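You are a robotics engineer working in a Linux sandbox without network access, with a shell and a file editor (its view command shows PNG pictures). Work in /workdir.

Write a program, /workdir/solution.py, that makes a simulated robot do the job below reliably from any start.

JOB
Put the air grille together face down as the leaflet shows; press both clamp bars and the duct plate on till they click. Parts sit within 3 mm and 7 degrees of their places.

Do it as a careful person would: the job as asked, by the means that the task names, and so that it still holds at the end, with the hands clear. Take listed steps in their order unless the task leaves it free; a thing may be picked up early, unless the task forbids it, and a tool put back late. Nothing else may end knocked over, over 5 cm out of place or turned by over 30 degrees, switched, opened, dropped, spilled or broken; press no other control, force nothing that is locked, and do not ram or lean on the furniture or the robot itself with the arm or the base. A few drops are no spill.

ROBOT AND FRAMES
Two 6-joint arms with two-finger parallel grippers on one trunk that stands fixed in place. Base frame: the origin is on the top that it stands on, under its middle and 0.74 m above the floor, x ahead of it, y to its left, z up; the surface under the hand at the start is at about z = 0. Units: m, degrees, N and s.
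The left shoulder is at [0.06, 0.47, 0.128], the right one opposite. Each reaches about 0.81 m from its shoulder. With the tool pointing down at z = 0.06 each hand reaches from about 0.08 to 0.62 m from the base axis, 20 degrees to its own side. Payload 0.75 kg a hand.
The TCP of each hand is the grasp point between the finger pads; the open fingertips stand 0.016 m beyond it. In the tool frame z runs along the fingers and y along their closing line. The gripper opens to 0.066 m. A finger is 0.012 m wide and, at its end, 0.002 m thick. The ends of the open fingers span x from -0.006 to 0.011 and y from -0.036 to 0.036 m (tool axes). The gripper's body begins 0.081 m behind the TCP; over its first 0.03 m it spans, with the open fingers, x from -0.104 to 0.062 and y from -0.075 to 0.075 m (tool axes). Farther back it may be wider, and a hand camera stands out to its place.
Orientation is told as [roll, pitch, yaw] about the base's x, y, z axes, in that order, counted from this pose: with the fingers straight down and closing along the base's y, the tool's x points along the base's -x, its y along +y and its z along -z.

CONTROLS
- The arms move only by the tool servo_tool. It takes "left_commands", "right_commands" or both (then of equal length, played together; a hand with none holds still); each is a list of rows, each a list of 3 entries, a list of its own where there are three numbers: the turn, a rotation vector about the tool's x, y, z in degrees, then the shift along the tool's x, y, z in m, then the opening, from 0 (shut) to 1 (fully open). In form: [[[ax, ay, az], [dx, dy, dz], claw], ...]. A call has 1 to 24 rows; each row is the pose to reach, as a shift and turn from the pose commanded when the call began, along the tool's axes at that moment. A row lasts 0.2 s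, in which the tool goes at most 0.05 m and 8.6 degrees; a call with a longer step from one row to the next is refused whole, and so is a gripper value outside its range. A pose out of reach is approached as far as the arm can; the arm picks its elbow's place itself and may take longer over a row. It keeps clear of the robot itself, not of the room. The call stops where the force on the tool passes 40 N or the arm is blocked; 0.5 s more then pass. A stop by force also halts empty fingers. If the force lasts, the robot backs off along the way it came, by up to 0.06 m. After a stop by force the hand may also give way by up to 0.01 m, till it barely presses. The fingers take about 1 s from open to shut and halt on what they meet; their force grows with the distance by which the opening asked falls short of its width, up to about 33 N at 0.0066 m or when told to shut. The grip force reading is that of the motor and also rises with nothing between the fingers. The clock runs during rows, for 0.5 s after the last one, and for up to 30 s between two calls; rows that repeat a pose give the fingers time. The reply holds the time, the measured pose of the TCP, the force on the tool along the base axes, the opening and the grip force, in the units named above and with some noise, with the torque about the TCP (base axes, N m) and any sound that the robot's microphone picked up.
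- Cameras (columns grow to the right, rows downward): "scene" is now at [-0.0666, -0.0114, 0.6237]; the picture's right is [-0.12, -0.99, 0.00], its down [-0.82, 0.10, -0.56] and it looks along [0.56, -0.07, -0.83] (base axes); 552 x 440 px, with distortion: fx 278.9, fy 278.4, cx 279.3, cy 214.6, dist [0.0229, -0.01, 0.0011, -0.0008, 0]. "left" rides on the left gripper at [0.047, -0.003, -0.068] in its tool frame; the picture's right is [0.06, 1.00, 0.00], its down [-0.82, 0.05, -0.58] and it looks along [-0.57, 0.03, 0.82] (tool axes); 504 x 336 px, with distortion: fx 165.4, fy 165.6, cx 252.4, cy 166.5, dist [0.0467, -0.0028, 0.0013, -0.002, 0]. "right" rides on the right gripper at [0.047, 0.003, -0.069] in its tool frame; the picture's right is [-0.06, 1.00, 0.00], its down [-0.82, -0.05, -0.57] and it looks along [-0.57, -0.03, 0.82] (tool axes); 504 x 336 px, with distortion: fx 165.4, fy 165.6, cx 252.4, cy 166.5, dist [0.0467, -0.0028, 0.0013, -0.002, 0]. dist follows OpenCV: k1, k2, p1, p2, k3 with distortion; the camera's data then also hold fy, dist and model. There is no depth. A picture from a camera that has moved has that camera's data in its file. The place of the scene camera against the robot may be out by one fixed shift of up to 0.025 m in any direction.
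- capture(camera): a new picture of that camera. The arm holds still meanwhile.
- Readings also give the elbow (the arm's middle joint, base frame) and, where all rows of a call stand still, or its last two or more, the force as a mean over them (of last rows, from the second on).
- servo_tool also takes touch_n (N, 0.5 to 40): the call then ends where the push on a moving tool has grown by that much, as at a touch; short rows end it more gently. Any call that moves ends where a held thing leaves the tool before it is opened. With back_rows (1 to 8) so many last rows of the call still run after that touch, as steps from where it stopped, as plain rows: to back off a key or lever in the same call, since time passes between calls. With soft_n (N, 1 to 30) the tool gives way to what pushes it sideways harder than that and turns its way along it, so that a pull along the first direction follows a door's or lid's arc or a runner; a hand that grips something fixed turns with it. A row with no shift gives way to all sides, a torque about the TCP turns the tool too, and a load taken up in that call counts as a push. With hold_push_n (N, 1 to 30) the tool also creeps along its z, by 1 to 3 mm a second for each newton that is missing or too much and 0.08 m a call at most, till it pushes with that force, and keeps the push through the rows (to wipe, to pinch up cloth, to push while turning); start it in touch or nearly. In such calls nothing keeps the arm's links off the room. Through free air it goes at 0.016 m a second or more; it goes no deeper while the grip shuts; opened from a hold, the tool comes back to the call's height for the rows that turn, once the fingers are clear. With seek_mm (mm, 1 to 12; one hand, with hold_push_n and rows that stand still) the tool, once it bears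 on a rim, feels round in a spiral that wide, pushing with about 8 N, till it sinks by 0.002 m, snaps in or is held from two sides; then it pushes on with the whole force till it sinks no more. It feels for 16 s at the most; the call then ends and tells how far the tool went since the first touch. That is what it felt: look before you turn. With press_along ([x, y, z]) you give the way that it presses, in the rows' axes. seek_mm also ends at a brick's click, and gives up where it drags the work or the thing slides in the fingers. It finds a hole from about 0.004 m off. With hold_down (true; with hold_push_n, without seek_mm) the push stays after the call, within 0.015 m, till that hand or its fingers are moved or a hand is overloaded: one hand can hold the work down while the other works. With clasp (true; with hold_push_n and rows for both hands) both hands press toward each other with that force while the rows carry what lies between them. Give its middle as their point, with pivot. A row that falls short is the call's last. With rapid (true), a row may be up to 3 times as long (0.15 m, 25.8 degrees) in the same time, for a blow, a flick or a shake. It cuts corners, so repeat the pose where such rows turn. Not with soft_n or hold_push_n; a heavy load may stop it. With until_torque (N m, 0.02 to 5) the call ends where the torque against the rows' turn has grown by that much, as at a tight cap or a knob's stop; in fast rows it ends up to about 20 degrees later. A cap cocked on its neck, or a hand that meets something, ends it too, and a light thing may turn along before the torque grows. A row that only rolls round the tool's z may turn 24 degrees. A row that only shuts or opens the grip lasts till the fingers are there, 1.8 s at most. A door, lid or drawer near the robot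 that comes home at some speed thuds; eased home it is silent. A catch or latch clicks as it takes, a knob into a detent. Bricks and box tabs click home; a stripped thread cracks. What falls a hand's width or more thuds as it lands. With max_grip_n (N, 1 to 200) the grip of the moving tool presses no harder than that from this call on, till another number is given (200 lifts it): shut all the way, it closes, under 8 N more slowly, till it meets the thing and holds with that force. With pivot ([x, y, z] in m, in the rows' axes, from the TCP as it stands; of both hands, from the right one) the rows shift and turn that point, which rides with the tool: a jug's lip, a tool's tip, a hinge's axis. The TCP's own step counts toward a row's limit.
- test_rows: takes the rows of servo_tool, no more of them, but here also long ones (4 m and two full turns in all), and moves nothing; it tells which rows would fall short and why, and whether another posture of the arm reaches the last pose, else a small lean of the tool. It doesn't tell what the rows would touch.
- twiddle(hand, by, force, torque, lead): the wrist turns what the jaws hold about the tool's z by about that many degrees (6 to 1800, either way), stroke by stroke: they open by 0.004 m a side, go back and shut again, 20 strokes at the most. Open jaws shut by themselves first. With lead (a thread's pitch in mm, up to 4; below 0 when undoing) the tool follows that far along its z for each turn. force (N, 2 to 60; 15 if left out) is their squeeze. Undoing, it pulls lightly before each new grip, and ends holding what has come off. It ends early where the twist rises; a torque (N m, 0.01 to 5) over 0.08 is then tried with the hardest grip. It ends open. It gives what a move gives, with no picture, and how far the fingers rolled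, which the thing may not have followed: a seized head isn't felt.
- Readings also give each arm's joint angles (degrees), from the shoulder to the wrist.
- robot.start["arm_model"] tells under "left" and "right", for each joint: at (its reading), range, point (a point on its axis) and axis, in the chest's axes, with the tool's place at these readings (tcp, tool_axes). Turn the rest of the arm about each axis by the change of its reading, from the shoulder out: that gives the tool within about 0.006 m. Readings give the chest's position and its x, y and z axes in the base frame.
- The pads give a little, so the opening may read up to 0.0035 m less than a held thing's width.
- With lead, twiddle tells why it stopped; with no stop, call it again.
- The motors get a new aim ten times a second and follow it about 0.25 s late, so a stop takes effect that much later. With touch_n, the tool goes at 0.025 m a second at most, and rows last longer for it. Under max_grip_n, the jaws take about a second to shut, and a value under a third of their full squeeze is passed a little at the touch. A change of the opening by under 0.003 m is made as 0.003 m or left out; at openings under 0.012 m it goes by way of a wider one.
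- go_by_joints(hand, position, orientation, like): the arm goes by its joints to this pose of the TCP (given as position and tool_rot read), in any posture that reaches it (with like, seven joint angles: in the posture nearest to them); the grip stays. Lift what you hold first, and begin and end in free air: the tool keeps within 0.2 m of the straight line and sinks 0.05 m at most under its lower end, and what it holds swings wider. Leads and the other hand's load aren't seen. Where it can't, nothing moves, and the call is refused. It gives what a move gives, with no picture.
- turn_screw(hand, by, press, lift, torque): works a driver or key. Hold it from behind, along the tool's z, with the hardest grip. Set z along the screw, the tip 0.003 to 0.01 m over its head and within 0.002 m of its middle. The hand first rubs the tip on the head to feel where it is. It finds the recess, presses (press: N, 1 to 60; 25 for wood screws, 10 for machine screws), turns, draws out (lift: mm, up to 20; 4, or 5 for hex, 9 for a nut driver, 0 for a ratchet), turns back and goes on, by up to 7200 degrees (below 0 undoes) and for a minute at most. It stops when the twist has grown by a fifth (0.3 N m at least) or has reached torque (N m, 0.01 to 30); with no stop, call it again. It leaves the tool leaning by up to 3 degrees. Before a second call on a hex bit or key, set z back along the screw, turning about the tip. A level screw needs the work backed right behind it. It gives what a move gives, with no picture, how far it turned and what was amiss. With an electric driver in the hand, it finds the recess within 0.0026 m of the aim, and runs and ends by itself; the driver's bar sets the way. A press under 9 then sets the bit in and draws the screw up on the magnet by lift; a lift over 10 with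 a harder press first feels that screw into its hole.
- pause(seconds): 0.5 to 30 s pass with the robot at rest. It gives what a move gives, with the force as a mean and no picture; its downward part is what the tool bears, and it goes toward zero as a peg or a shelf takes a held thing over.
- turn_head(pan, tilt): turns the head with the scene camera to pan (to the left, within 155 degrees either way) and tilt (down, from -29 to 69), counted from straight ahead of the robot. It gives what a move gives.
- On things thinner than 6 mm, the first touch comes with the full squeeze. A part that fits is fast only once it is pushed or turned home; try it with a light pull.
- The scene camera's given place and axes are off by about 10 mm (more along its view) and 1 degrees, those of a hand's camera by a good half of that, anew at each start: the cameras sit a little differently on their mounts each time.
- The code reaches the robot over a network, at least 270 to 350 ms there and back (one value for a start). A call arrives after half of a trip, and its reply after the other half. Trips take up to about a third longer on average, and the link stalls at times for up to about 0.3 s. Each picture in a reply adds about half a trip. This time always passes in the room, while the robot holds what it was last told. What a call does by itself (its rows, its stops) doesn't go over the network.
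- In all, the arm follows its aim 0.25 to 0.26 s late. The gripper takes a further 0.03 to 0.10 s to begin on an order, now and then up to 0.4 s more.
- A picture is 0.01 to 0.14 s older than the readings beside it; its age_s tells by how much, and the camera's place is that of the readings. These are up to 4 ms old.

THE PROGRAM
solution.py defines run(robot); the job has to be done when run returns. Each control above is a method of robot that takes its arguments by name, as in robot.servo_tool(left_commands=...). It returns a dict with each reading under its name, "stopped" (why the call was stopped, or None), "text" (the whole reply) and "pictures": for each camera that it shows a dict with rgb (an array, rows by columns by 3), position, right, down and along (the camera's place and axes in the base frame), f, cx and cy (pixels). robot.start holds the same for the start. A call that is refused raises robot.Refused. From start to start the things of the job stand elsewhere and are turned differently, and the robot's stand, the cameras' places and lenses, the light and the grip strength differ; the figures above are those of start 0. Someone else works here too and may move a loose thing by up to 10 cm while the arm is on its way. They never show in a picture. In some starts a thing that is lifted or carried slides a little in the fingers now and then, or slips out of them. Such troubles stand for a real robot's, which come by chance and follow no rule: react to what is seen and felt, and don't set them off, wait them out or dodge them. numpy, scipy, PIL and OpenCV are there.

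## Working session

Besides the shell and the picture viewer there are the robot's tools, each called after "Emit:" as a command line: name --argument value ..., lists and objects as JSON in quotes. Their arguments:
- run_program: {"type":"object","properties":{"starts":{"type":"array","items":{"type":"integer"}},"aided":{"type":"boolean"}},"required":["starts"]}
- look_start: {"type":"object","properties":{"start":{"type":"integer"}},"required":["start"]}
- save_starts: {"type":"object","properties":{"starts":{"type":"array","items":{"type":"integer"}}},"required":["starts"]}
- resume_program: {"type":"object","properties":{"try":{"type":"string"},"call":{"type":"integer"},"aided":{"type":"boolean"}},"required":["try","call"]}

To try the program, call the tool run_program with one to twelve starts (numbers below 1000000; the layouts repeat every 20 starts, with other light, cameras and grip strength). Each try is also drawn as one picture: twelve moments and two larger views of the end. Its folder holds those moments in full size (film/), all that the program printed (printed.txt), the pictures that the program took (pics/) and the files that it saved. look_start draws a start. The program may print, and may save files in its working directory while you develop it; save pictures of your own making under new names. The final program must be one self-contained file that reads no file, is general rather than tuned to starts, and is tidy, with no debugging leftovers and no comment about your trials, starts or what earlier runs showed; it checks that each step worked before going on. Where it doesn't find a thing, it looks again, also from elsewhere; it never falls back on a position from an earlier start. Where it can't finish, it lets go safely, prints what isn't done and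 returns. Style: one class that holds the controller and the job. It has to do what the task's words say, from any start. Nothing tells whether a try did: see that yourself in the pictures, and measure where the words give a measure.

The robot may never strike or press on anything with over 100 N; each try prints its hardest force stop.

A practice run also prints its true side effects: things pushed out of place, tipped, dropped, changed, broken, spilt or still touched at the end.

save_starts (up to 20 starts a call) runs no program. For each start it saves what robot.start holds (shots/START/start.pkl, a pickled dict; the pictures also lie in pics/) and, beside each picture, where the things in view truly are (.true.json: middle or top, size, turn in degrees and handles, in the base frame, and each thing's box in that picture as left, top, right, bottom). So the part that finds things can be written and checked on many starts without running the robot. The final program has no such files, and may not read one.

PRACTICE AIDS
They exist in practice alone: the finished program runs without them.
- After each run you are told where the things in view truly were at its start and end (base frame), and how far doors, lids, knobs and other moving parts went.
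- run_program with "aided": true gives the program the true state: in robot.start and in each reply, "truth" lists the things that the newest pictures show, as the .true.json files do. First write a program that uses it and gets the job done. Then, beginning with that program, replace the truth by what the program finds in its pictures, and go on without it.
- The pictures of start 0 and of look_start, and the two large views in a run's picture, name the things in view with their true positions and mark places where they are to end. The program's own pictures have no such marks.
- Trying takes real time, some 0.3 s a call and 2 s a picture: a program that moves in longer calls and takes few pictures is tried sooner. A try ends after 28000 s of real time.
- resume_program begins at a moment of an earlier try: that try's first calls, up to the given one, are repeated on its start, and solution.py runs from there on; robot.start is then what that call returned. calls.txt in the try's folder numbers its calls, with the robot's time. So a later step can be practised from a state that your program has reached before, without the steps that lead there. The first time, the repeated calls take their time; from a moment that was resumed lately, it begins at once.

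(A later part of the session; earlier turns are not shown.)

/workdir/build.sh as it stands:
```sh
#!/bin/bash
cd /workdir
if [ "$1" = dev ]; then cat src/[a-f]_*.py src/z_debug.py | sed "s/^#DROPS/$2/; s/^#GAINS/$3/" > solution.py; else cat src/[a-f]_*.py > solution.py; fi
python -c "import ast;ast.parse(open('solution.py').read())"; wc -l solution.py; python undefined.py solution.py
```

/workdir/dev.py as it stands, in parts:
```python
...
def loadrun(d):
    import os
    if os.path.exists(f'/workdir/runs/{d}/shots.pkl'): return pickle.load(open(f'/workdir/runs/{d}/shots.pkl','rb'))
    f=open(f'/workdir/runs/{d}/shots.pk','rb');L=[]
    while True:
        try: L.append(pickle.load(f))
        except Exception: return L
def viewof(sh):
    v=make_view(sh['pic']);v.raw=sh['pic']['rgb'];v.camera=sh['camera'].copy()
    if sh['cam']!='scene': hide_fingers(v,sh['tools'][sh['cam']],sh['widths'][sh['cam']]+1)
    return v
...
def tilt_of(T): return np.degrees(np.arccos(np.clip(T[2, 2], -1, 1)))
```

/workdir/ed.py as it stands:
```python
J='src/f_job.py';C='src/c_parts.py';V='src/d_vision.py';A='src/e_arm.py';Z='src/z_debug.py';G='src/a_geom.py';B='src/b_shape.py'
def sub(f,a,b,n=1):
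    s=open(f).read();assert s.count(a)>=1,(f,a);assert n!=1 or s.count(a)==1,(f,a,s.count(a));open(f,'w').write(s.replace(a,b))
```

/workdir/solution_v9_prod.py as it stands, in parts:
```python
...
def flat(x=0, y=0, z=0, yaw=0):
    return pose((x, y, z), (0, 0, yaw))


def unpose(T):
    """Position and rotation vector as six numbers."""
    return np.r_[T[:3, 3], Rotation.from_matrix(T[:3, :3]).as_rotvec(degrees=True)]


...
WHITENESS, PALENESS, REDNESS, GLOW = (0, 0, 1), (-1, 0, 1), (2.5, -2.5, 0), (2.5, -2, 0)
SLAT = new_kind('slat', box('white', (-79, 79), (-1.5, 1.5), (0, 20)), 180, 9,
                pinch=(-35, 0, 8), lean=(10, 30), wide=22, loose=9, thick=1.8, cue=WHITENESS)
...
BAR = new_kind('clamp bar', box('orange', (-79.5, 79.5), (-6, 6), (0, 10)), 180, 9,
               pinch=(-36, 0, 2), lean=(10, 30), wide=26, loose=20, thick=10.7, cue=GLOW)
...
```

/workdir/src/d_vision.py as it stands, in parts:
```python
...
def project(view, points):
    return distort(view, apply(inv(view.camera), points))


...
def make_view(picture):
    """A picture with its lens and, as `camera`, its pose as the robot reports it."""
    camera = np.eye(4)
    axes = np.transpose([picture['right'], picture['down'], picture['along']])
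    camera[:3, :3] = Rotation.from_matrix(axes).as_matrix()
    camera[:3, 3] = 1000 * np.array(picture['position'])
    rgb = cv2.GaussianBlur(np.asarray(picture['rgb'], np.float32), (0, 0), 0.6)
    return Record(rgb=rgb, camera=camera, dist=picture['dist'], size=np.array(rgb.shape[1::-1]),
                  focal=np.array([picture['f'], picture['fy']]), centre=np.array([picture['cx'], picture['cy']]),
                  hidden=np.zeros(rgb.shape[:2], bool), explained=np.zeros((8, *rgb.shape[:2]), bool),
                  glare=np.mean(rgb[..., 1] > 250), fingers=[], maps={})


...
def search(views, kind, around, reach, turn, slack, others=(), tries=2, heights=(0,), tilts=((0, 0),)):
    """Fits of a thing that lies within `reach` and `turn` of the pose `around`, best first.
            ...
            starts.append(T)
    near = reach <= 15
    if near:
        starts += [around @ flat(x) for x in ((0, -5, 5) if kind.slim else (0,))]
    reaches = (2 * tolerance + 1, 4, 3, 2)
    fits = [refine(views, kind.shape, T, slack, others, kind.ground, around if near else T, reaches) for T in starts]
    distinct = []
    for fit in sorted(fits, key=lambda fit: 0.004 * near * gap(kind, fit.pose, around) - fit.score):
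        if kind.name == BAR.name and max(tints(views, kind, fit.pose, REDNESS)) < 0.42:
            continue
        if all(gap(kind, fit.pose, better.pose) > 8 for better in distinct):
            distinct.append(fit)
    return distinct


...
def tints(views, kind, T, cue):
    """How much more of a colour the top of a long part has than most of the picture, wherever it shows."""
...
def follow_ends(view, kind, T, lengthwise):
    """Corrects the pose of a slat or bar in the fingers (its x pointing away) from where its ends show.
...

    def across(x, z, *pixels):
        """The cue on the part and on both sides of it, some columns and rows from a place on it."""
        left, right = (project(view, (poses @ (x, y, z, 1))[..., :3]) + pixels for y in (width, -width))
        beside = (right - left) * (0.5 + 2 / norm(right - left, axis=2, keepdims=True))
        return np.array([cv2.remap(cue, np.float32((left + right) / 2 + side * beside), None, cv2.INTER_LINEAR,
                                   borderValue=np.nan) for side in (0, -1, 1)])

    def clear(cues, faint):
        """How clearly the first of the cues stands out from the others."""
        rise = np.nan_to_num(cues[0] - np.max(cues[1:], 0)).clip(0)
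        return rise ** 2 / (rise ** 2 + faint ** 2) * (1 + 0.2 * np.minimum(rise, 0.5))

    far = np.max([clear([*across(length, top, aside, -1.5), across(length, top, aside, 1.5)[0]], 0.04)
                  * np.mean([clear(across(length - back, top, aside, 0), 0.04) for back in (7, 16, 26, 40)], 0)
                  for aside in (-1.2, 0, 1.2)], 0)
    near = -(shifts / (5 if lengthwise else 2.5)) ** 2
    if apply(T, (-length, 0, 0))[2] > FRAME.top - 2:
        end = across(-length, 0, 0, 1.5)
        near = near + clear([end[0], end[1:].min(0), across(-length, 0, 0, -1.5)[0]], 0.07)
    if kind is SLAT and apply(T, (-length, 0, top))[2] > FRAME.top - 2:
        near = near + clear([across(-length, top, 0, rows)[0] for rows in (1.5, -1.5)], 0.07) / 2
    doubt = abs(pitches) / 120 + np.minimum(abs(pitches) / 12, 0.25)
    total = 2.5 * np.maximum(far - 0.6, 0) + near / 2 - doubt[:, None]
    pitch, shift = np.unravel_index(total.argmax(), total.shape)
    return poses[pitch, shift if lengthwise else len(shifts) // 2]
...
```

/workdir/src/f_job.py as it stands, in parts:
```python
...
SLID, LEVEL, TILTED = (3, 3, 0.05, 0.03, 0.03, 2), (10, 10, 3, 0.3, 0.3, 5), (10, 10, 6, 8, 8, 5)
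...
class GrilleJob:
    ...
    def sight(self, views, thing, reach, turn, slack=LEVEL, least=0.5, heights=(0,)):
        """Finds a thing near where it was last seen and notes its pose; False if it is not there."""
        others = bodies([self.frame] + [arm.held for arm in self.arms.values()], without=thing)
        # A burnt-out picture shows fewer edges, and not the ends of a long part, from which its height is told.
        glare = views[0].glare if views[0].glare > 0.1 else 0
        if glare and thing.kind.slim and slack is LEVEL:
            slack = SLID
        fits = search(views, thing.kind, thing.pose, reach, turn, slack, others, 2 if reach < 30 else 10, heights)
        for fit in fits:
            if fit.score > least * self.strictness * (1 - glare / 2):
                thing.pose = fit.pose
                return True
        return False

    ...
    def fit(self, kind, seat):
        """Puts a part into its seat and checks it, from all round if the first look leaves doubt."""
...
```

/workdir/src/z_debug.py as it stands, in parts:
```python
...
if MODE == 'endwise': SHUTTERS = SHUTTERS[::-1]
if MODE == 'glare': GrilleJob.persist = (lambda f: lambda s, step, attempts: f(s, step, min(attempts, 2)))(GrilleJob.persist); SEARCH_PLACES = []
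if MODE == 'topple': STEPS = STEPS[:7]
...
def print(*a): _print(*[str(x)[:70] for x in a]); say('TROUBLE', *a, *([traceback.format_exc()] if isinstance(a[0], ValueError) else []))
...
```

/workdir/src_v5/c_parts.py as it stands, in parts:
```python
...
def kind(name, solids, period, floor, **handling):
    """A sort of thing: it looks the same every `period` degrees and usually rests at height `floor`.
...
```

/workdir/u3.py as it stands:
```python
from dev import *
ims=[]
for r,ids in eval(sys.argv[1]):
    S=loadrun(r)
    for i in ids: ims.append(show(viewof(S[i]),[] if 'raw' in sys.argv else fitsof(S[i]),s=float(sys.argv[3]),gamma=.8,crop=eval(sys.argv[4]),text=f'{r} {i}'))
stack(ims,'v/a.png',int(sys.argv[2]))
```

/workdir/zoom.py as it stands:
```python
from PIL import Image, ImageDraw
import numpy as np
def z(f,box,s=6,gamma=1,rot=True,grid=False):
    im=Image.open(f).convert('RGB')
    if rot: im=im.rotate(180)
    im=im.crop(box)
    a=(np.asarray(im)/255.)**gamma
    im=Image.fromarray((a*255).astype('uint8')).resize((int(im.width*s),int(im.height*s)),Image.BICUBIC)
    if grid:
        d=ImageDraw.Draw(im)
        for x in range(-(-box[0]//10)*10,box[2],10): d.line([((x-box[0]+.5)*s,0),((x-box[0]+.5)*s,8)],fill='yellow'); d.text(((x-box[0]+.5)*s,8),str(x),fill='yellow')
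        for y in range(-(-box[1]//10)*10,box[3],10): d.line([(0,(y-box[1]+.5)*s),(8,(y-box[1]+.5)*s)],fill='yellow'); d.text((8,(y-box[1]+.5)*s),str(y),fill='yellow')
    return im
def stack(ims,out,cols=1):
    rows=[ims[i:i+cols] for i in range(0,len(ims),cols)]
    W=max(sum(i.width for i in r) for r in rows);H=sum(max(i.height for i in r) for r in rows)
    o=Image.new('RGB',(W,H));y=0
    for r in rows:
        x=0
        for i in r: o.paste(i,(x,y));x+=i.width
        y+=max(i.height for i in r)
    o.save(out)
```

View /workdir/v/a.png

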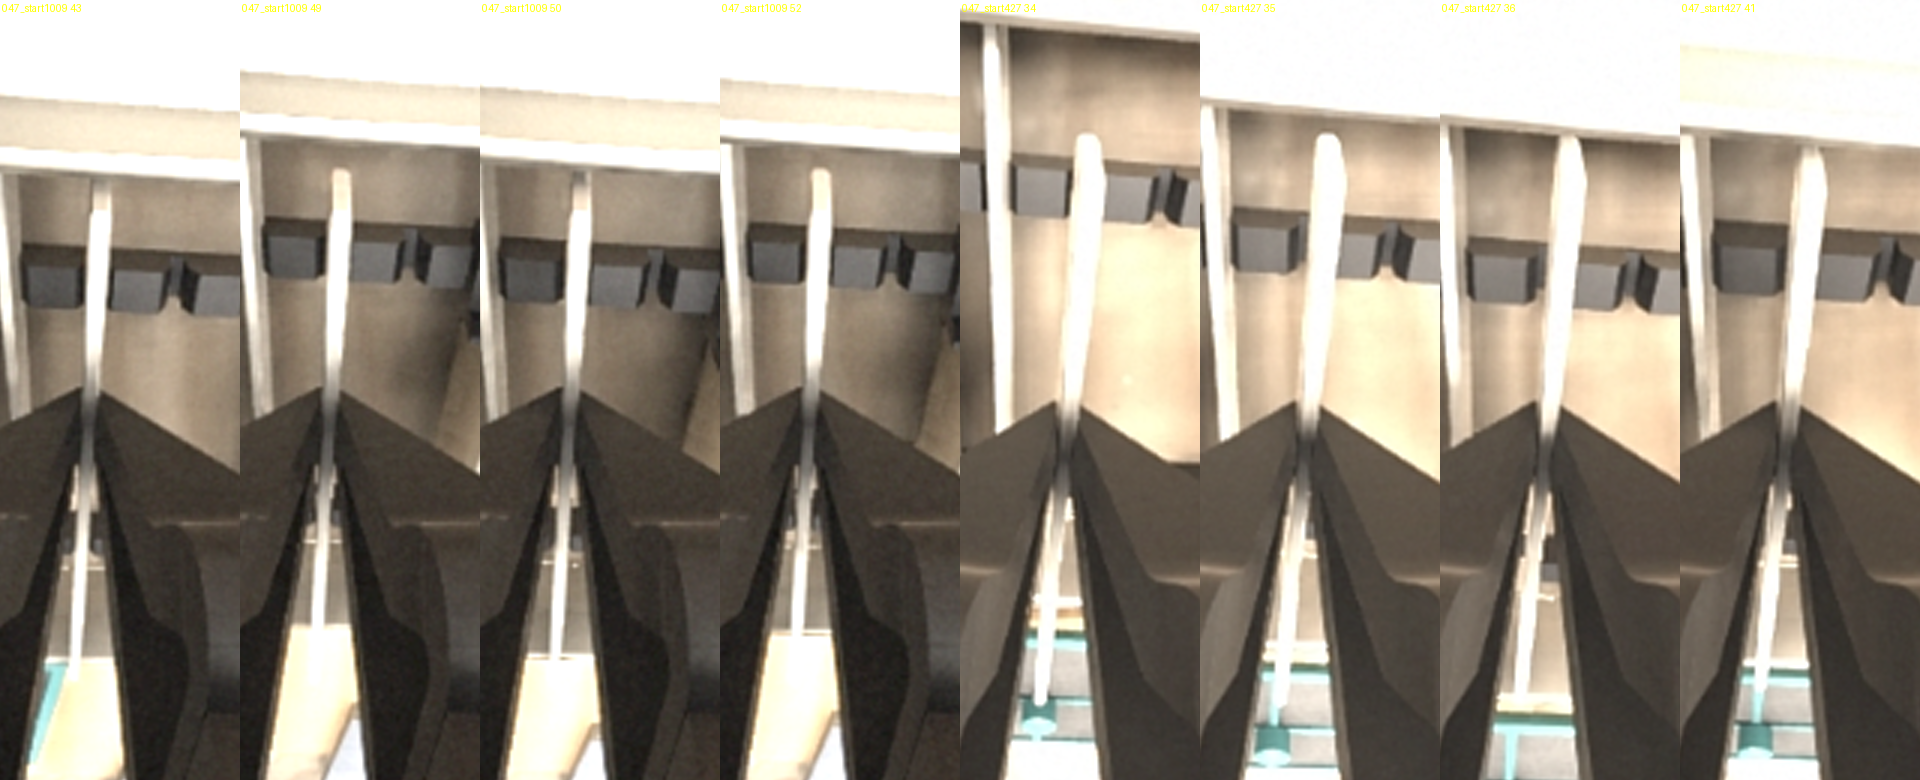

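```bash
cd /workdir && python - <<'E'
from ed import *
sub(V, '''    def across(x, z, *pixels):
        """The cue on the part and on both sides of it, some columns and rows from a place on it."""
        left, right = (project(view, (poses @ (x, y, z, 1))[..., :3]) + pixels for y in (width, -width))
        beside = (right - left) * (0.5 + 2 / norm(right - left, axis=2, keepdims=True))
        return np.array([cv2.remap(cue, np.float32(''', '''    def across(x, z, *pixels, image=cue):
        """The cue on the part and on both sides of it, some columns and rows from a place on it."""
        left, right = (project(view, (poses @ (x, y, z, 1))[..., :3]) + pixels for y in (width, -width))
        beside = (right - left) * (0.5 + 2 / norm(right - left, axis=2, keepdims=True))
        return np.array([cv2.remap(image, np.float32(''')
sub(V, '''    near = -(shifts / (5 if lengthwise else 2.5)) ** 2
''', '''    if view.glare:
        # Before a burnt-out background the far end cannot show, which does not speak against its being there.
        far = np.maximum(far, 0.95 * (across(length, top, 0, 0, image=view.rgb[..., 1].copy()) > 245).all(0))
    near = -(shifts / (5 if lengthwise else 2.5)) ** 2
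''')
sub(V, '''    rgb = cv2.GaussianBlur(np.asarray(picture['rgb'], np.float32), (0, 0), 0.6)
''', '''    rgb = cv2.GaussianBlur(np.asarray(picture['rgb'], np.float32), (0, 0), 0.6)
    burnt_out = np.mean(rgb[..., 1] > 250)
''')
sub(V, "glare=np.mean(rgb[..., 1] > 250), fingers", "glare=burnt_out * (burnt_out > 0.08), fingers")
sub(V, '''"""A picture with its lens and, as `camera`, its pose as the robot reports it."""''',
 '''"""A picture with its lens, its reported pose (`camera`) and the share that is burnt out, if large (`glare`)."""''')
sub(J, '''        glare = views[0].glare if views[0].glare > 0.1 else 0
        if glare and''', '''        if views[0].glare and''')
sub(J, "(1 - glare / 2):", "(1 - views[0].glare / 2):")
E
cat > fe.py <<'E'
from dev import *
import re
# replay the held-slat tracker with and without the glare rule
for r in sys.argv[1:]:
    S=loadrun(r);txt=open(f'runs/{r}/dev.txt').read();out=[];n=0;G=[]
    for i,s in enumerate(S):
        f=[f for f in s['fits'] if f[0] in('SLAT','BAR') and f[2]==1]
        if not f: continue
        m=re.search(rf'look {i} .*\n.*\n.*\n.*MEASURE \[(.*?)\] truth \[(.*?)\].*tilt (\d+)',txt)
        K=globals()[f[-1][0]];a=f[-1][3];v=viewof(s);turn=flat(yaw=180*((inv(s['tools'][s['cam']])@a)[0,0]>0));n+=1;g=v.glare;G.append(g)
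        new=unpose(inv(a)@follow_ends(v,K,a@turn,False)@turn);v.glare=0
        old=unpose(inv(a)@follow_ends(v,K,a@turn,False)@turn)
        if abs(new[4]-old[4])>.3 or abs(old[4])>1.5: out.append(f'{i}: {old[4]:.1f}->{new[4]:.1f} (was {tilt_of(a):.0f} true {m and m.group(3)})')
    print(r,n,'glare',np.percentile(G,[0,50,100]),'; '.join(out))
E
python fe.py 047_start1009 047_start427 047_start1064 047_start1091 047_start1006 046_start427; grep -B4 "search BAR 20" runs/047_start1091/dev.txt | grep -o "look [0-9]*" | head -4 | tr '\n' ' ';  grep -B6 "search BAR \(20\|6\) " runs/047_start1006/dev.txt | grep -o "look [0-9]*" | head -6| tr '\n' ' '
```

```text
047_start1009 46 glare [0.   0.2  0.33] 27: 5.8->5.8 (was 1 true 7); 50: 11.0->0.0 (was 1 true 1); 51: -11.5->10.3 (was 1 true 10); 52: -13.2->-12.2 (was 1 true 2); 53: 13.0->13.0 (was 0 true 15); 54: -23.2->0.0 (was 0 true 1); 55: 19.7->19.7 (was 0 true 20); 57: -24.0->-0.0 (was 0 true 1); 59: -6.2->0.0 (was 1 true 5); 63: -4.7->-4.7 (was 1 true 4); 65: 10.3->10.3 (was 1 true 4); 66: -7.5->-7.5 (was 1 true 14); 67: 17.8->0.0 (was 1 true 7); 68: -17.5->-17.5 (was 1 true 24); 70: 19.5->19.5 (was 1 true 7); 71: -24.0->-17.2 (was 1 true 26); 72: 8.5->8.5 (was 1 true 5)
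047_start427 36 glare [0.32 0.38 0.48] 35: 3.5->3.5 (was 0 true 1); 36: 7.0->0.5 (was 1 true 5); 37: -11.8->-0.8 (was 1 true 12); 38: 1.7->1.7 (was 0 true 0); 39: -4.2->-1.8 (was 1 true 4); 41: 4.7->4.7 (was 1 true 1); 42: -4.0->-4.0 (was 1 true 5); 43: 3.2->3.2 (was 1 true 2); 44: -4.0->-1.2 (was 1 true 5); 46: -0.0->13.7 (was 1 true 1); 48: 5.5->-0.5 (was 1 true 3); 49: -7.7->-7.7 (was 1 true 8); 52: -6.0->-1.5 (was 1 true 7); 54: 4.2->4.2 (was 0 true 1); 55: 3.2->3.2 (was 1 true 6); 56: -8.0->-8.0 (was 1 true 9)
047_start1064 42 glare [0.08 0.17 0.27] 27: -0.0->-1.7 (was 0 true 1); 28: 0.3->-1.7 (was 1 true 1); 35: -0.8->0.0 (was 0 true 1); 41: 0.0->-11.2 (was 1 true 1); 48: 0.2->-10.3 (was 0 true 1); 49: 0.0->-13.0 (was 0 true 0); 83: -0.0->2.3 (was 0 true 2); 86: -2.8->-5.2 (was 1 true 1)
047_start1091 62 glare [0.13 0.33 0.42] 20: 6.5->0.0 (was 1 true 7); 23: 9.5->9.5 (was 0 true 9); 24: -1.0->-6.7 (was 1 true 0); 25: -0.5->-4.0 (was 1 true 2); 26: 0.0->-3.5 (was 1 true 2); 27: 0.5->-3.5 (was 1 true 5); 28: 8.5->8.5 (was 1 true 10); 29: 0.2->-23.5 (was 1 true 1); 30: 0.0->-17.8 (was 1 true 1); 37: 5.2->5.2 (was 1 true 5); 40: 9.8->9.8 (was 1 true 10); 41: -0.0->-23.5 (was 1 true 1); 42: -0.0->-11.0 (was 1 true 1); 55: 0.0->0.5 (was 1 true 1); 57: 5.5->5.5 (was 1 true 5); 59: 6.5->0.0 (was 1 true 6); 60: -0.0->-2.3 (was 0 true 1); 61: 9.2->-4.2 (was 1 true 6); 62: 0.0->-10.2 (was 1 true 3); 63: 0.0->-11.8 (was 1 true 2); 64: -4.0->-4.0 (was 1 true 3); 68: -0.0->3.0 (was 1 true 1); 70: 5.0->5.0 (was 0 true 5); 73: 9.2->9.2 (was 1 true 10); 74: -0.8->-7.2 (was 1 true 1); 75: 0.0->-8.0 (was 1 true 2); 76: 0.8->-20.0 (was 0 true 5); 77: 0.0->-11.2 (was 1 true 4); 82: -0.0->3.8 (was 1 true 1); 84: 4.5->4.5 (was 0 true 5); 87: 5.2->0.0 (was 0 true 5); 88: -0.0->-18.8 (was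 0 true 0)
047_start1006 37 glare [0.16 0.24 0.34] 14: 0.0->-12.7 (was 0 true 0); 31: -0.0->0.5 (was 1 true 1); 45: 0.0->-2.2 (was 1 true 1); 47: -0.5->-0.0 (was 1 true 1); 52: 0.8->-4.7 (was 1 true 1); 54: -0.0->-0.5 (was 1 true 1); 59: -0.0->-3.5 (was 1 true 1); 61: 0.3->-1.2 (was 1 true 1); 76: 0.5->-0.0 (was 0 true 1); 77: -1.0->-16.5 (was 0 true 0)
046_start427 48 glare [0.   0.34 0.41] 48: -1.8->-1.8 (was 0 true 1); 49: 0.3->8.8 (was 1 true 1); 50: -0.3->-4.2 (was 1 true 0); 52: -9.5->-9.5 (was 1 true 8); 59: -3.2->5.0 (was 1 true 1); 61: 3.0->3.0 (was 1 true 5); 64: -1.7->-1.7 (was 0 true 0); 74: -3.5->-3.5 (was 1 true 1); 75: 0.0->7.0 (was 0 true 3); 76: -9.5->-3.2 (was 0 true 7); 78: -0.0->4.8 (was 0 true 6); 79: -12.8->-12.8 (was 0 true 11); 80: -10.0->-10.0 (was 1 true 1); 81: 23.0->23.0 (was 1 true 8); 82: -15.3->-15.3 (was 1 true 15); 83: 17.2->17.2 (was 1 true 0); 84: -17.2->-17.2 (was 1 true 17); 85: 14.0->24.0 (was 1 true 0); 86: 0.0->2.8 (was 1 true 14); 87: -14.5->2.5 (was 1 true 14); 88: -8.2->18.2 (was 1 true 1); 89: -1.7->-1.7 (was 1 true 3); 97: -0.5->10.8 (was 0 true 2); 103: 1.7->1.7 (was 1 true 1); 106: 1.0->-0.5 (was 0 true 2); 113: -0.5->0.0 (was 1 true 2)
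look 92 look 96 look 100 look 101 look 64 look 68 look 72 look 73 look 81 look 85 
```

```bash
cd /workdir && python - <<'E'
from ed import *
sub(V, '''        far = np.maximum(far, 0.95 * (across(length, top, 0, 0, image=view.rgb[..., 1].copy()) > 245).all(0))
''', '''        lost = (across(length, top, 0, 0, image=view.rgb[..., 1].copy()) > 245).all(0)
        far = np.maximum(far, KK * lost * (pitches == 0)[:, None])
''')
E
cat > fe.py <<'E'
from dev import *
import re
C=[]
for r in sys.argv[1:]:
    S=loadrun(r);txt=open(f'runs/{r}/dev.txt').read()
    for i,s in enumerate(S):
        f=[f for f in s['fits'] if f[0] in('SLAT','BAR') and f[2]==1]
        m=re.search(rf'look {i} .*\n.*\n.*\n.*MEASURE \[(.*?)\] truth \[(.*?)\].*tilt (\d+)',txt)
        if not f or not m: continue
        K=globals()[f[-1][0]];a=f[-1][3];v=viewof(s);turn=flat(yaw=180*((inv(s['tools'][s['cam']])@a)[0,0]>0))
        row=[]
        for KK in (0,.8,.9,1.0): row.append(abs(unpose(inv(a)@follow_ends(v,K,a@turn,False)@turn)[4]))
        C.append((r,i,int(m.group(3))%180,row))
for k,KK in enumerate((0,.8,.9,1.0)):
    print(KK,'false',[(c[0][9:],c[1],round(c[3][k])) for c in C if c[2]<=2 and c[3][k]>c[2]+2],'missed',[(c[0][9:],c[1],c[2]) for c in C if c[2]>=4 and c[3][k]<1.6])
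print(len(C))
E
python fe.py 047_start1009 047_start427 047_start1064 047_start1091 047_start1006 046_start427; python u3.py "[('047_start1091',[92,96]),('047_start1006',[64,72,73])]" 5 2.4 "(170,10,330,220)"
```

```text
Traceback (most recent call last):
  File "/workdir/fe.py", line 12, in <module>
    for KK in (0,.8,.9,1.0): row.append(abs(unpose(inv(a)@follow_ends(v,K,a@turn,False)@turn)[4]))
                                                          ~~~~~~~~~~~^^^^^^^^^^^^^^^^^^
  File "<string>", line 544, in follow_ends
NameError: name 'KK' is not defined
```

View /workdir/v/a.png

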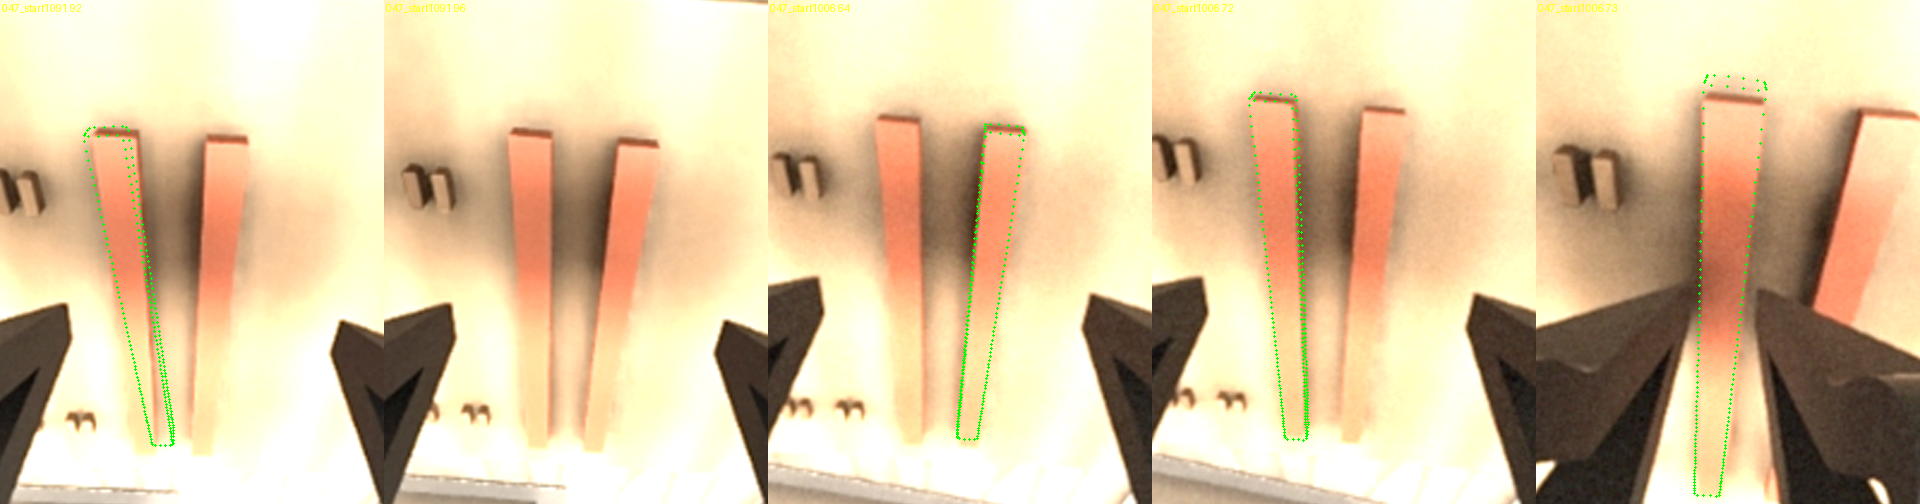

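```bash
cd /workdir && sed -i 's/        for KK in (0,.8,.9,1.0): row.append/        for dev.KK in (0,.8,.9,1.0): row.append/; s/^import re/import re,dev/' fe.py && python fe.py 047_start1009 047_start427 047_start1064 047_start1091 047_start1006 046_start427
python - <<'E'
from ed import *
sub(V, "max(tints(views, kind, fit.pose, REDNESS)) < 0.42:", "max(tints(views, kind, fit.pose, REDNESS)) < 0.42 - views[0].glare / 1.5:")
E
cat > fb.py <<'E'
from dev import *
exec(open('src/f_job.py').read())
for r in sys.argv[1:]:
    S=loadrun(r)
    for i,s in enumerate(S):
        if s['cam']!='left' or s['held'] or len(s['fitted']) not in(7,8) or not 50<s['tools']['left'][2,3]<110 and not (s['widths']['left']<40): continue
        B=[t for t in s['truth'] or [] if 'bar' in t['name'] and t['centre'][2]<.02]
        if not B: continue
        v=viewof(s);tip=s['tools']['left'][:3,3]
        t=min(B,key=lambda t:abs(t['centre'][0]*1000-tip[0]));T=flat(*np.array(t['centre'][:2])*1000,9,t['yaw']+90)
        if norm(T[:2,3]-tip[:2])>110: continue
        f=search([v],BAR,T,20,8,SLID,(),2,(0,-8))
        print(r[4:],i,f'g {v.glare:.2f}',[(round(float(x.score),2),unpose(inv(T)@x.pose)[[0,1,2,5]].round().tolist()) for x in f[:2]])
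E
python fb.py 047_start1064 047_start1091 047_start1006
```

```text
0 false [('1009', 50, 11), ('1009', 52, 13), ('1009', 54, 23), ('1009', 57, 24), ('427', 35, 3), ('427', 41, 5), ('427', 54, 4), ('427', 59, 3), ('427', 74, 3), ('427', 80, 10), ('427', 83, 17), ('427', 85, 14), ('427', 88, 8)] missed [('1009', 69, 7), ('1091', 22, 5), ('1091', 27, 5), ('1091', 39, 5), ('1091', 72, 5), ('1091', 76, 5), ('1091', 77, 4), ('427', 40, 179), ('427', 41, 179), ('427', 42, 179), ('427', 43, 179), ('427', 44, 179), ('427', 78, 6), ('427', 86, 14)]
0.8 false [('427', 35, 3), ('427', 41, 5), ('427', 54, 4), ('427', 59, 3), ('427', 74, 3), ('427', 80, 10), ('427', 83, 17), ('427', 85, 14), ('427', 88, 8)] missed [('1009', 59, 5), ('1009', 67, 7), ('1009', 69, 7), ('427', 36, 5), ('1091', 22, 5), ('1091', 27, 5), ('1091', 39, 5), ('1091', 59, 6), ('1091', 72, 5), ('1091', 76, 5), ('1091', 77, 4), ('427', 40, 179), ('427', 41, 179), ('427', 42, 179), ('427', 43, 179), ('427', 44, 179), ('427', 78, 6), ('427', 86, 14)]
0.9 false [('427', 35, 3), ('427', 41, 5), ('427', 54, 4), ('427', 59, 3), ('427', 74, 3), ('427', 80, 10), ('427', 83, 17), ('427', 85, 14), ('427', 88, 8)] missed [('1009', 59, 5), ('1009', 67, 7), ('1009', 69, 7), ('427', 36, 5), ('1091', 22, 5), ('1091', 27, 5), ('1091', 39, 5), ('1091', 59, 6), ('1091', 72, 5), ('1091', 76, 5), ('1091', 77, 4), ('1091', 87, 5), ('427', 40, 179), ('427', 41, 179), ('427', 42, 179), ('427', 43, 179), ('427', 44, 179), ('427', 78, 6), ('427', 86, 14)]
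1.0 false [('427', 35, 3), ('427', 41, 5), ('427', 54, 4), ('427', 59, 3), ('427', 74, 3), ('427', 80, 10), ('427', 83, 17), ('427', 85, 14), ('427', 88, 8)] missed [('1009', 51, 10), ('1009', 53, 15), ('1009', 59, 5), ('1009', 67, 7), ('1009', 69, 7), ('427', 36, 5), ('1091', 20, 7), ('1091', 22, 5), ('1091', 27, 5), ('1091', 39, 5), ('1091', 59, 6), ('1091', 72, 5), ('1091', 76, 5), ('1091', 77, 4), ('1091', 84, 5), ('1091', 87, 5), ('427', 40, 179), ('427', 41, 179), ('427', 42, 179), ('427', 43, 179), ('427', 44, 179), ('427', 78, 6), ('427', 86, 14)]
271
start1064 62 g 0.29 [(0.65, [3.0, -1.0, -0.0, 1.0]), (0.44, [-13.0, -1.0, -8.0, 1.0])]
start1064 63 g 0.20 [(0.68, [4.0, -1.0, 0.0, 1.0]), (0.49, [-13.0, -2.0, -8.0, -0.0])]
start1064 75 g 0.32 [(0.61, [2.0, -1.0, -0.0, 1.0]), (0.48, [-8.0, -3.0, -8.0, 1.0])]
start1064 76 g 0.11 [(0.63, [3.0, -2.0, -0.0, 1.0])]
start1064 81 g 0.22 [(0.66, [2.0, -2.0, -0.0, 1.0]), (0.6, [-7.0, -3.0, -8.0, 1.0])]
start1064 82 g 0.10 [(0.69, [3.0, -2.0, -0.0, 1.0]), (0.56, [-11.0, -3.0, -8.0, 1.0])]
start1091 92 g 0.40 [(0.53, [1.0, 2.0, 0.0, -0.0]), (0.44, [-15.0, 2.0, -8.0, -0.0])]
start1091 96 g 0.34 [(0.57, [-2.0, 1.0, -8.0, -0.0]), (0.45, [-13.0, 1.0, -8.0, -0.0])]
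start1091 100 g 0.47 [(0.49, [4.0, 2.0, -8.0, 1.0]), (0.2, [2.0, 13.0, -8.0, 9.0])]
start1091 101 g 0.39 [(0.47, [-3.0, 2.0, -8.0, -0.0])]
start1091 105 g 0.37 [(0.56, [1.0, 2.0, 0.0, 0.0]), (0.46, [-14.0, 1.0, -8.0, 0.0])]
start1091 113 g 0.37 [(0.57, [-2.0, 1.0, -8.0, -0.0]), (0.21, [-1.0, 5.0, -8.0, -6.0])]
start1091 117 g 0.45 [(0.45, [-0.0, 1.0, -8.0, -0.0]), (0.18, [1.0, 11.0, -8.0, -8.0])]
start1091 121 g 0.43 [(0.48, [-0.0, 1.0, -8.0, -0.0]), (0.38, [-14.0, 1.0, -8.0, -0.0])]
start1091 125 g 0.43 [(0.5, [-1.0, 1.0, -8.0, -0.0]), (0.41, [-16.0, 1.0, -8.0, -0.0])]
start1091 129 g 0.43 [(0.5, [-2.0, 2.0, -8.0, -0.0]), (0.21, [0.0, 12.0, -8.0, -9.0])]
start1091 133 g 0.44 [(0.51, [-2.0, 2.0, -8.0, -0.0]), (0.19, [-0.0, 10.0, -8.0, -9.0])]
start1091 142 g 0.38 [(0.52, [-1.0, 1.0, -8.0, 0.0]), (0.43, [-14.0, 1.0, -8.0, -0.0])]
start1091 143 g 0.34 [(0.47, [0.0, 2.0, 0.0, -0.0]), (0.38, [-19.0, 2.0, -8.0, -0.0])]
start1006 64 g 0.35 [(0.54, [-3.0, -0.0, 0.0, -2.0]), (0.19, [-4.0, 22.0, -8.0, 7.0])]
start1006 68 g 0.38 [(0.5, [-5.0, -1.0, -8.0, -2.0]), (0.19, [-4.0, 22.0, -8.0, 8.0])]
start1006 72 g 0.31 [(0.51, [-4.0, 0.0, -0.0, -2.0]), (0.4, [-15.0, 0.0, -8.0, -2.0])]
start1006 73 g 0.28 [(0.48, [-4.0, -1.0, 0.0, -1.0]), (0.36, [-20.0, -1.0, -8.0, -0.0])]
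start1006 81 g 0.30 [(0.42, [-4.0, -0.0, 0.0, -2.0])]
start1006 85 g 0.31 [(0.59, [-8.0, -1.0, -8.0, -2.0])]
start1006 89 g 0.30 [(0.51, [-4.0, -0.0, 0.0, -2.0]), (0.4, [-12.0, -0.0, -8.0, -2.0])]
start1006 94 g 0.30 [(0.58, [-7.0, -1.0, -8.0, -2.0])]
start1006 95 g 0.16 []
start1006 100 g 0.29 [(0.53, [-8.0, 0.0, -8.0, -2.0])]
start1006 104 g 0.30 [(0.49, [-4.0, -0.0, 0.0, -2.0]), (0.34, [-15.0, -0.0, -8.0, -2.0])]
start1006 108 g 0.32 [(0.49, [-4.0, -1.0, 0.0, -2.0]), (0.35, [-18.0, -0.0, -8.0, -2.0])]
start1006 113 g 0.34 [(0.49, [-4.0, -0.0, 0.0, -2.0]), (0.33, [-16.0, 0.0, -8.0, -2.0])]
start1006 117 g 0.31 [(0.48, [-4.0, -1.0, 0.0, -2.0])]
start1006 121 g 0.29 [(0.51, [-4.0, -0.0, 0.0, -2.0])]
```

```bash
cd /workdir && sed -i 's/KK \* lost/0.8 * lost/' src/d_vision.py && sed -i 's/20,8,SLID/20,8,LEVEL/; s/f\[:2\]/f[:1]/; s/\])$/],end=" | ")/' fb.py && python fb.py 047_start1064 047_start1091 047_start1006 | sed 's/start//g; s/\.0,/,/g; s/\.0\]/]/g' | fold -w 200
```

```text
1064 62 g 0.29 [(0.66, [3, -1, -2, 1])] | 1064 63 g 0.20 [(0.68, [4, -1, 0, 1])] | 1064 75 g 0.32 [(0.66, [1, -2, -3, 1])] | 1064 76 g 0.11 [(0.67, [1, -2, -2, 1])] | 1064 81 g 0.22 [(0.75, [0, -2, -4
, 1])] | 1064 82 g 0.10 [(0.72, [2, -2, -1, 1])] | 1091 92 g 0.40 [(0.56, [-0, 2, -4, 0])] | 1091 96 g 0.34 [(0.63, [-0, 1, -4, -0])] | 1091 100 g 0.47 [(0.49, [4, 1, -8, 1])] | 1091 101 g 0.39 [(0.49
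, [-3, 2, -8, -0])] | 1091 105 g 0.37 [(0.62, [-0, 2, -4, 0])] | 1091 113 g 0.37 [(0.6, [-1, 1, -5, -0])] | 1091 117 g 0.45 [(0.45, [0, 2, -6, -0])] | 1091 121 g 0.43 [(0.49, [0, 1, -5, -0])] | 1091 1
25 g 0.43 [(0.51, [0, 1, -4, -0])] | 1091 129 g 0.43 [(0.5, [-2, 2, -7, -0])] | 1091 133 g 0.44 [(0.51, [-2, 1, -9, 0])] | 1091 142 g 0.38 [(0.58, [-1, 2, -4, -0])] | 1091 143 g 0.34 [(0.52, [-0, 2, -
3, -0])] | 1006 64 g 0.35 [(0.6, [-5, -0, -5, -2])] | 1006 68 g 0.38 [(0.54, [-5, -1, -5, -2])] | 1006 72 g 0.31 [(0.58, [-4, -0, -3, -2])] | 1006 73 g 0.28 [(0.54, [-4, -1, -3, -2])] | 1006 81 g 0.30
 [(0.57, [-11, -5, -13, -2])] | 1006 85 g 0.31 [(0.6, [-8, -1, -7, -2])] | 1006 89 g 0.30 [(0.56, [-6, -0, -4, -2])] | 1006 94 g 0.30 [(0.61, [-6, -1, -5, -2])] | 1006 95 g 0.16 [] | 1006 100 g 0.29 [
(0.54, [-8, 0, -7, -2])] | 1006 104 g 0.30 [(0.54, [-5, -0, -4, -2])] | 1006 108 g 0.32 [(0.55, [-5, -1, -4, -2])] | 1006 113 g 0.34 [(0.53, [-6, -0, -5, -2])] | 1006 117 g 0.31 [(0.54, [-6, -0, -5, -
2])] | 1006 121 g 0.29 [(0.58, [-6, -0, -5, -2])] | 
```

```bash
cd /workdir && python - <<'E'
from ed import *
sub(J, "not the ends of a long part, from which its height is told.", "not the ends of a slat, from which its height is told.")
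sub(J, "if views[0].glare and thing.kind.slim and slack is LEVEL:", "if views[0].glare and thing.kind is SLAT and slack is LEVEL:")
sub(J, "(1 - views[0].glare / 2):", "(1 - 0.8 * views[0].glare):")
sub(Z, "min(attempts, 2)", "min(attempts, 5)")
E
./build.sh dev "MODE = 'glare'"; diff <(cat src_v9/[a-f]_*.py) <(cat src/[a-f]_*.py)
```

```text
1713 solution.py
undefined []
no attr [] unused methods [] unused globals [] long []
287c287
<     """A picture with its lens and, as `camera`, its pose as the robot reports it."""
---
>     """A picture with its lens, its reported pose (`camera`) and the share that is burnt out, if large (`glare`)."""
292a293
>     burnt_out = np.mean(rgb[..., 1] > 250)
296c297
<                   fingers=[], maps={})
---
>                   glare=burnt_out * (burnt_out > 0.08), fingers=[], maps={})
490c491
<         if kind.name == BAR.name and max(tints(views, kind, fit.pose, REDNESS)) < 0.42:
---
>         if kind.name == BAR.name and max(tints(views, kind, fit.pose, REDNESS)) < 0.42 - views[0].glare / 1.5:
525c526
<     def across(x, z, *pixels):
---
>     def across(x, z, *pixels, image=cue):
529c530
<         return np.array([cv2.remap(cue, np.float32((left + right) / 2 + side * beside), None, cv2.INTER_LINEAR,
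---
>         return np.array([cv2.remap(image, np.float32((left + right) / 2 + side * beside), None, cv2.INTER_LINEAR,
539a541,544
>     if view.glare:
>         # Before a burnt-out background the far end cannot show, which does not speak against its being there.
>         lost = (across(length, top, 0, 0, image=view.rgb[..., 1].copy()) > 245).all(0)
>         far = np.maximum(far, 0.8 * lost * (pitches == 0)[:, None])
942a948,950
>         # A burnt-out picture shows fewer edges, and not the ends of a slat, from which its height is told.
>         if views[0].glare and thing.kind is SLAT and slack is LEVEL:
>             slack = SLID
945c953
<             if fit.score > least * self.strictness:
---
>             if fit.score > least * self.strictness * (1 - 0.8 * views[0].glare):
```

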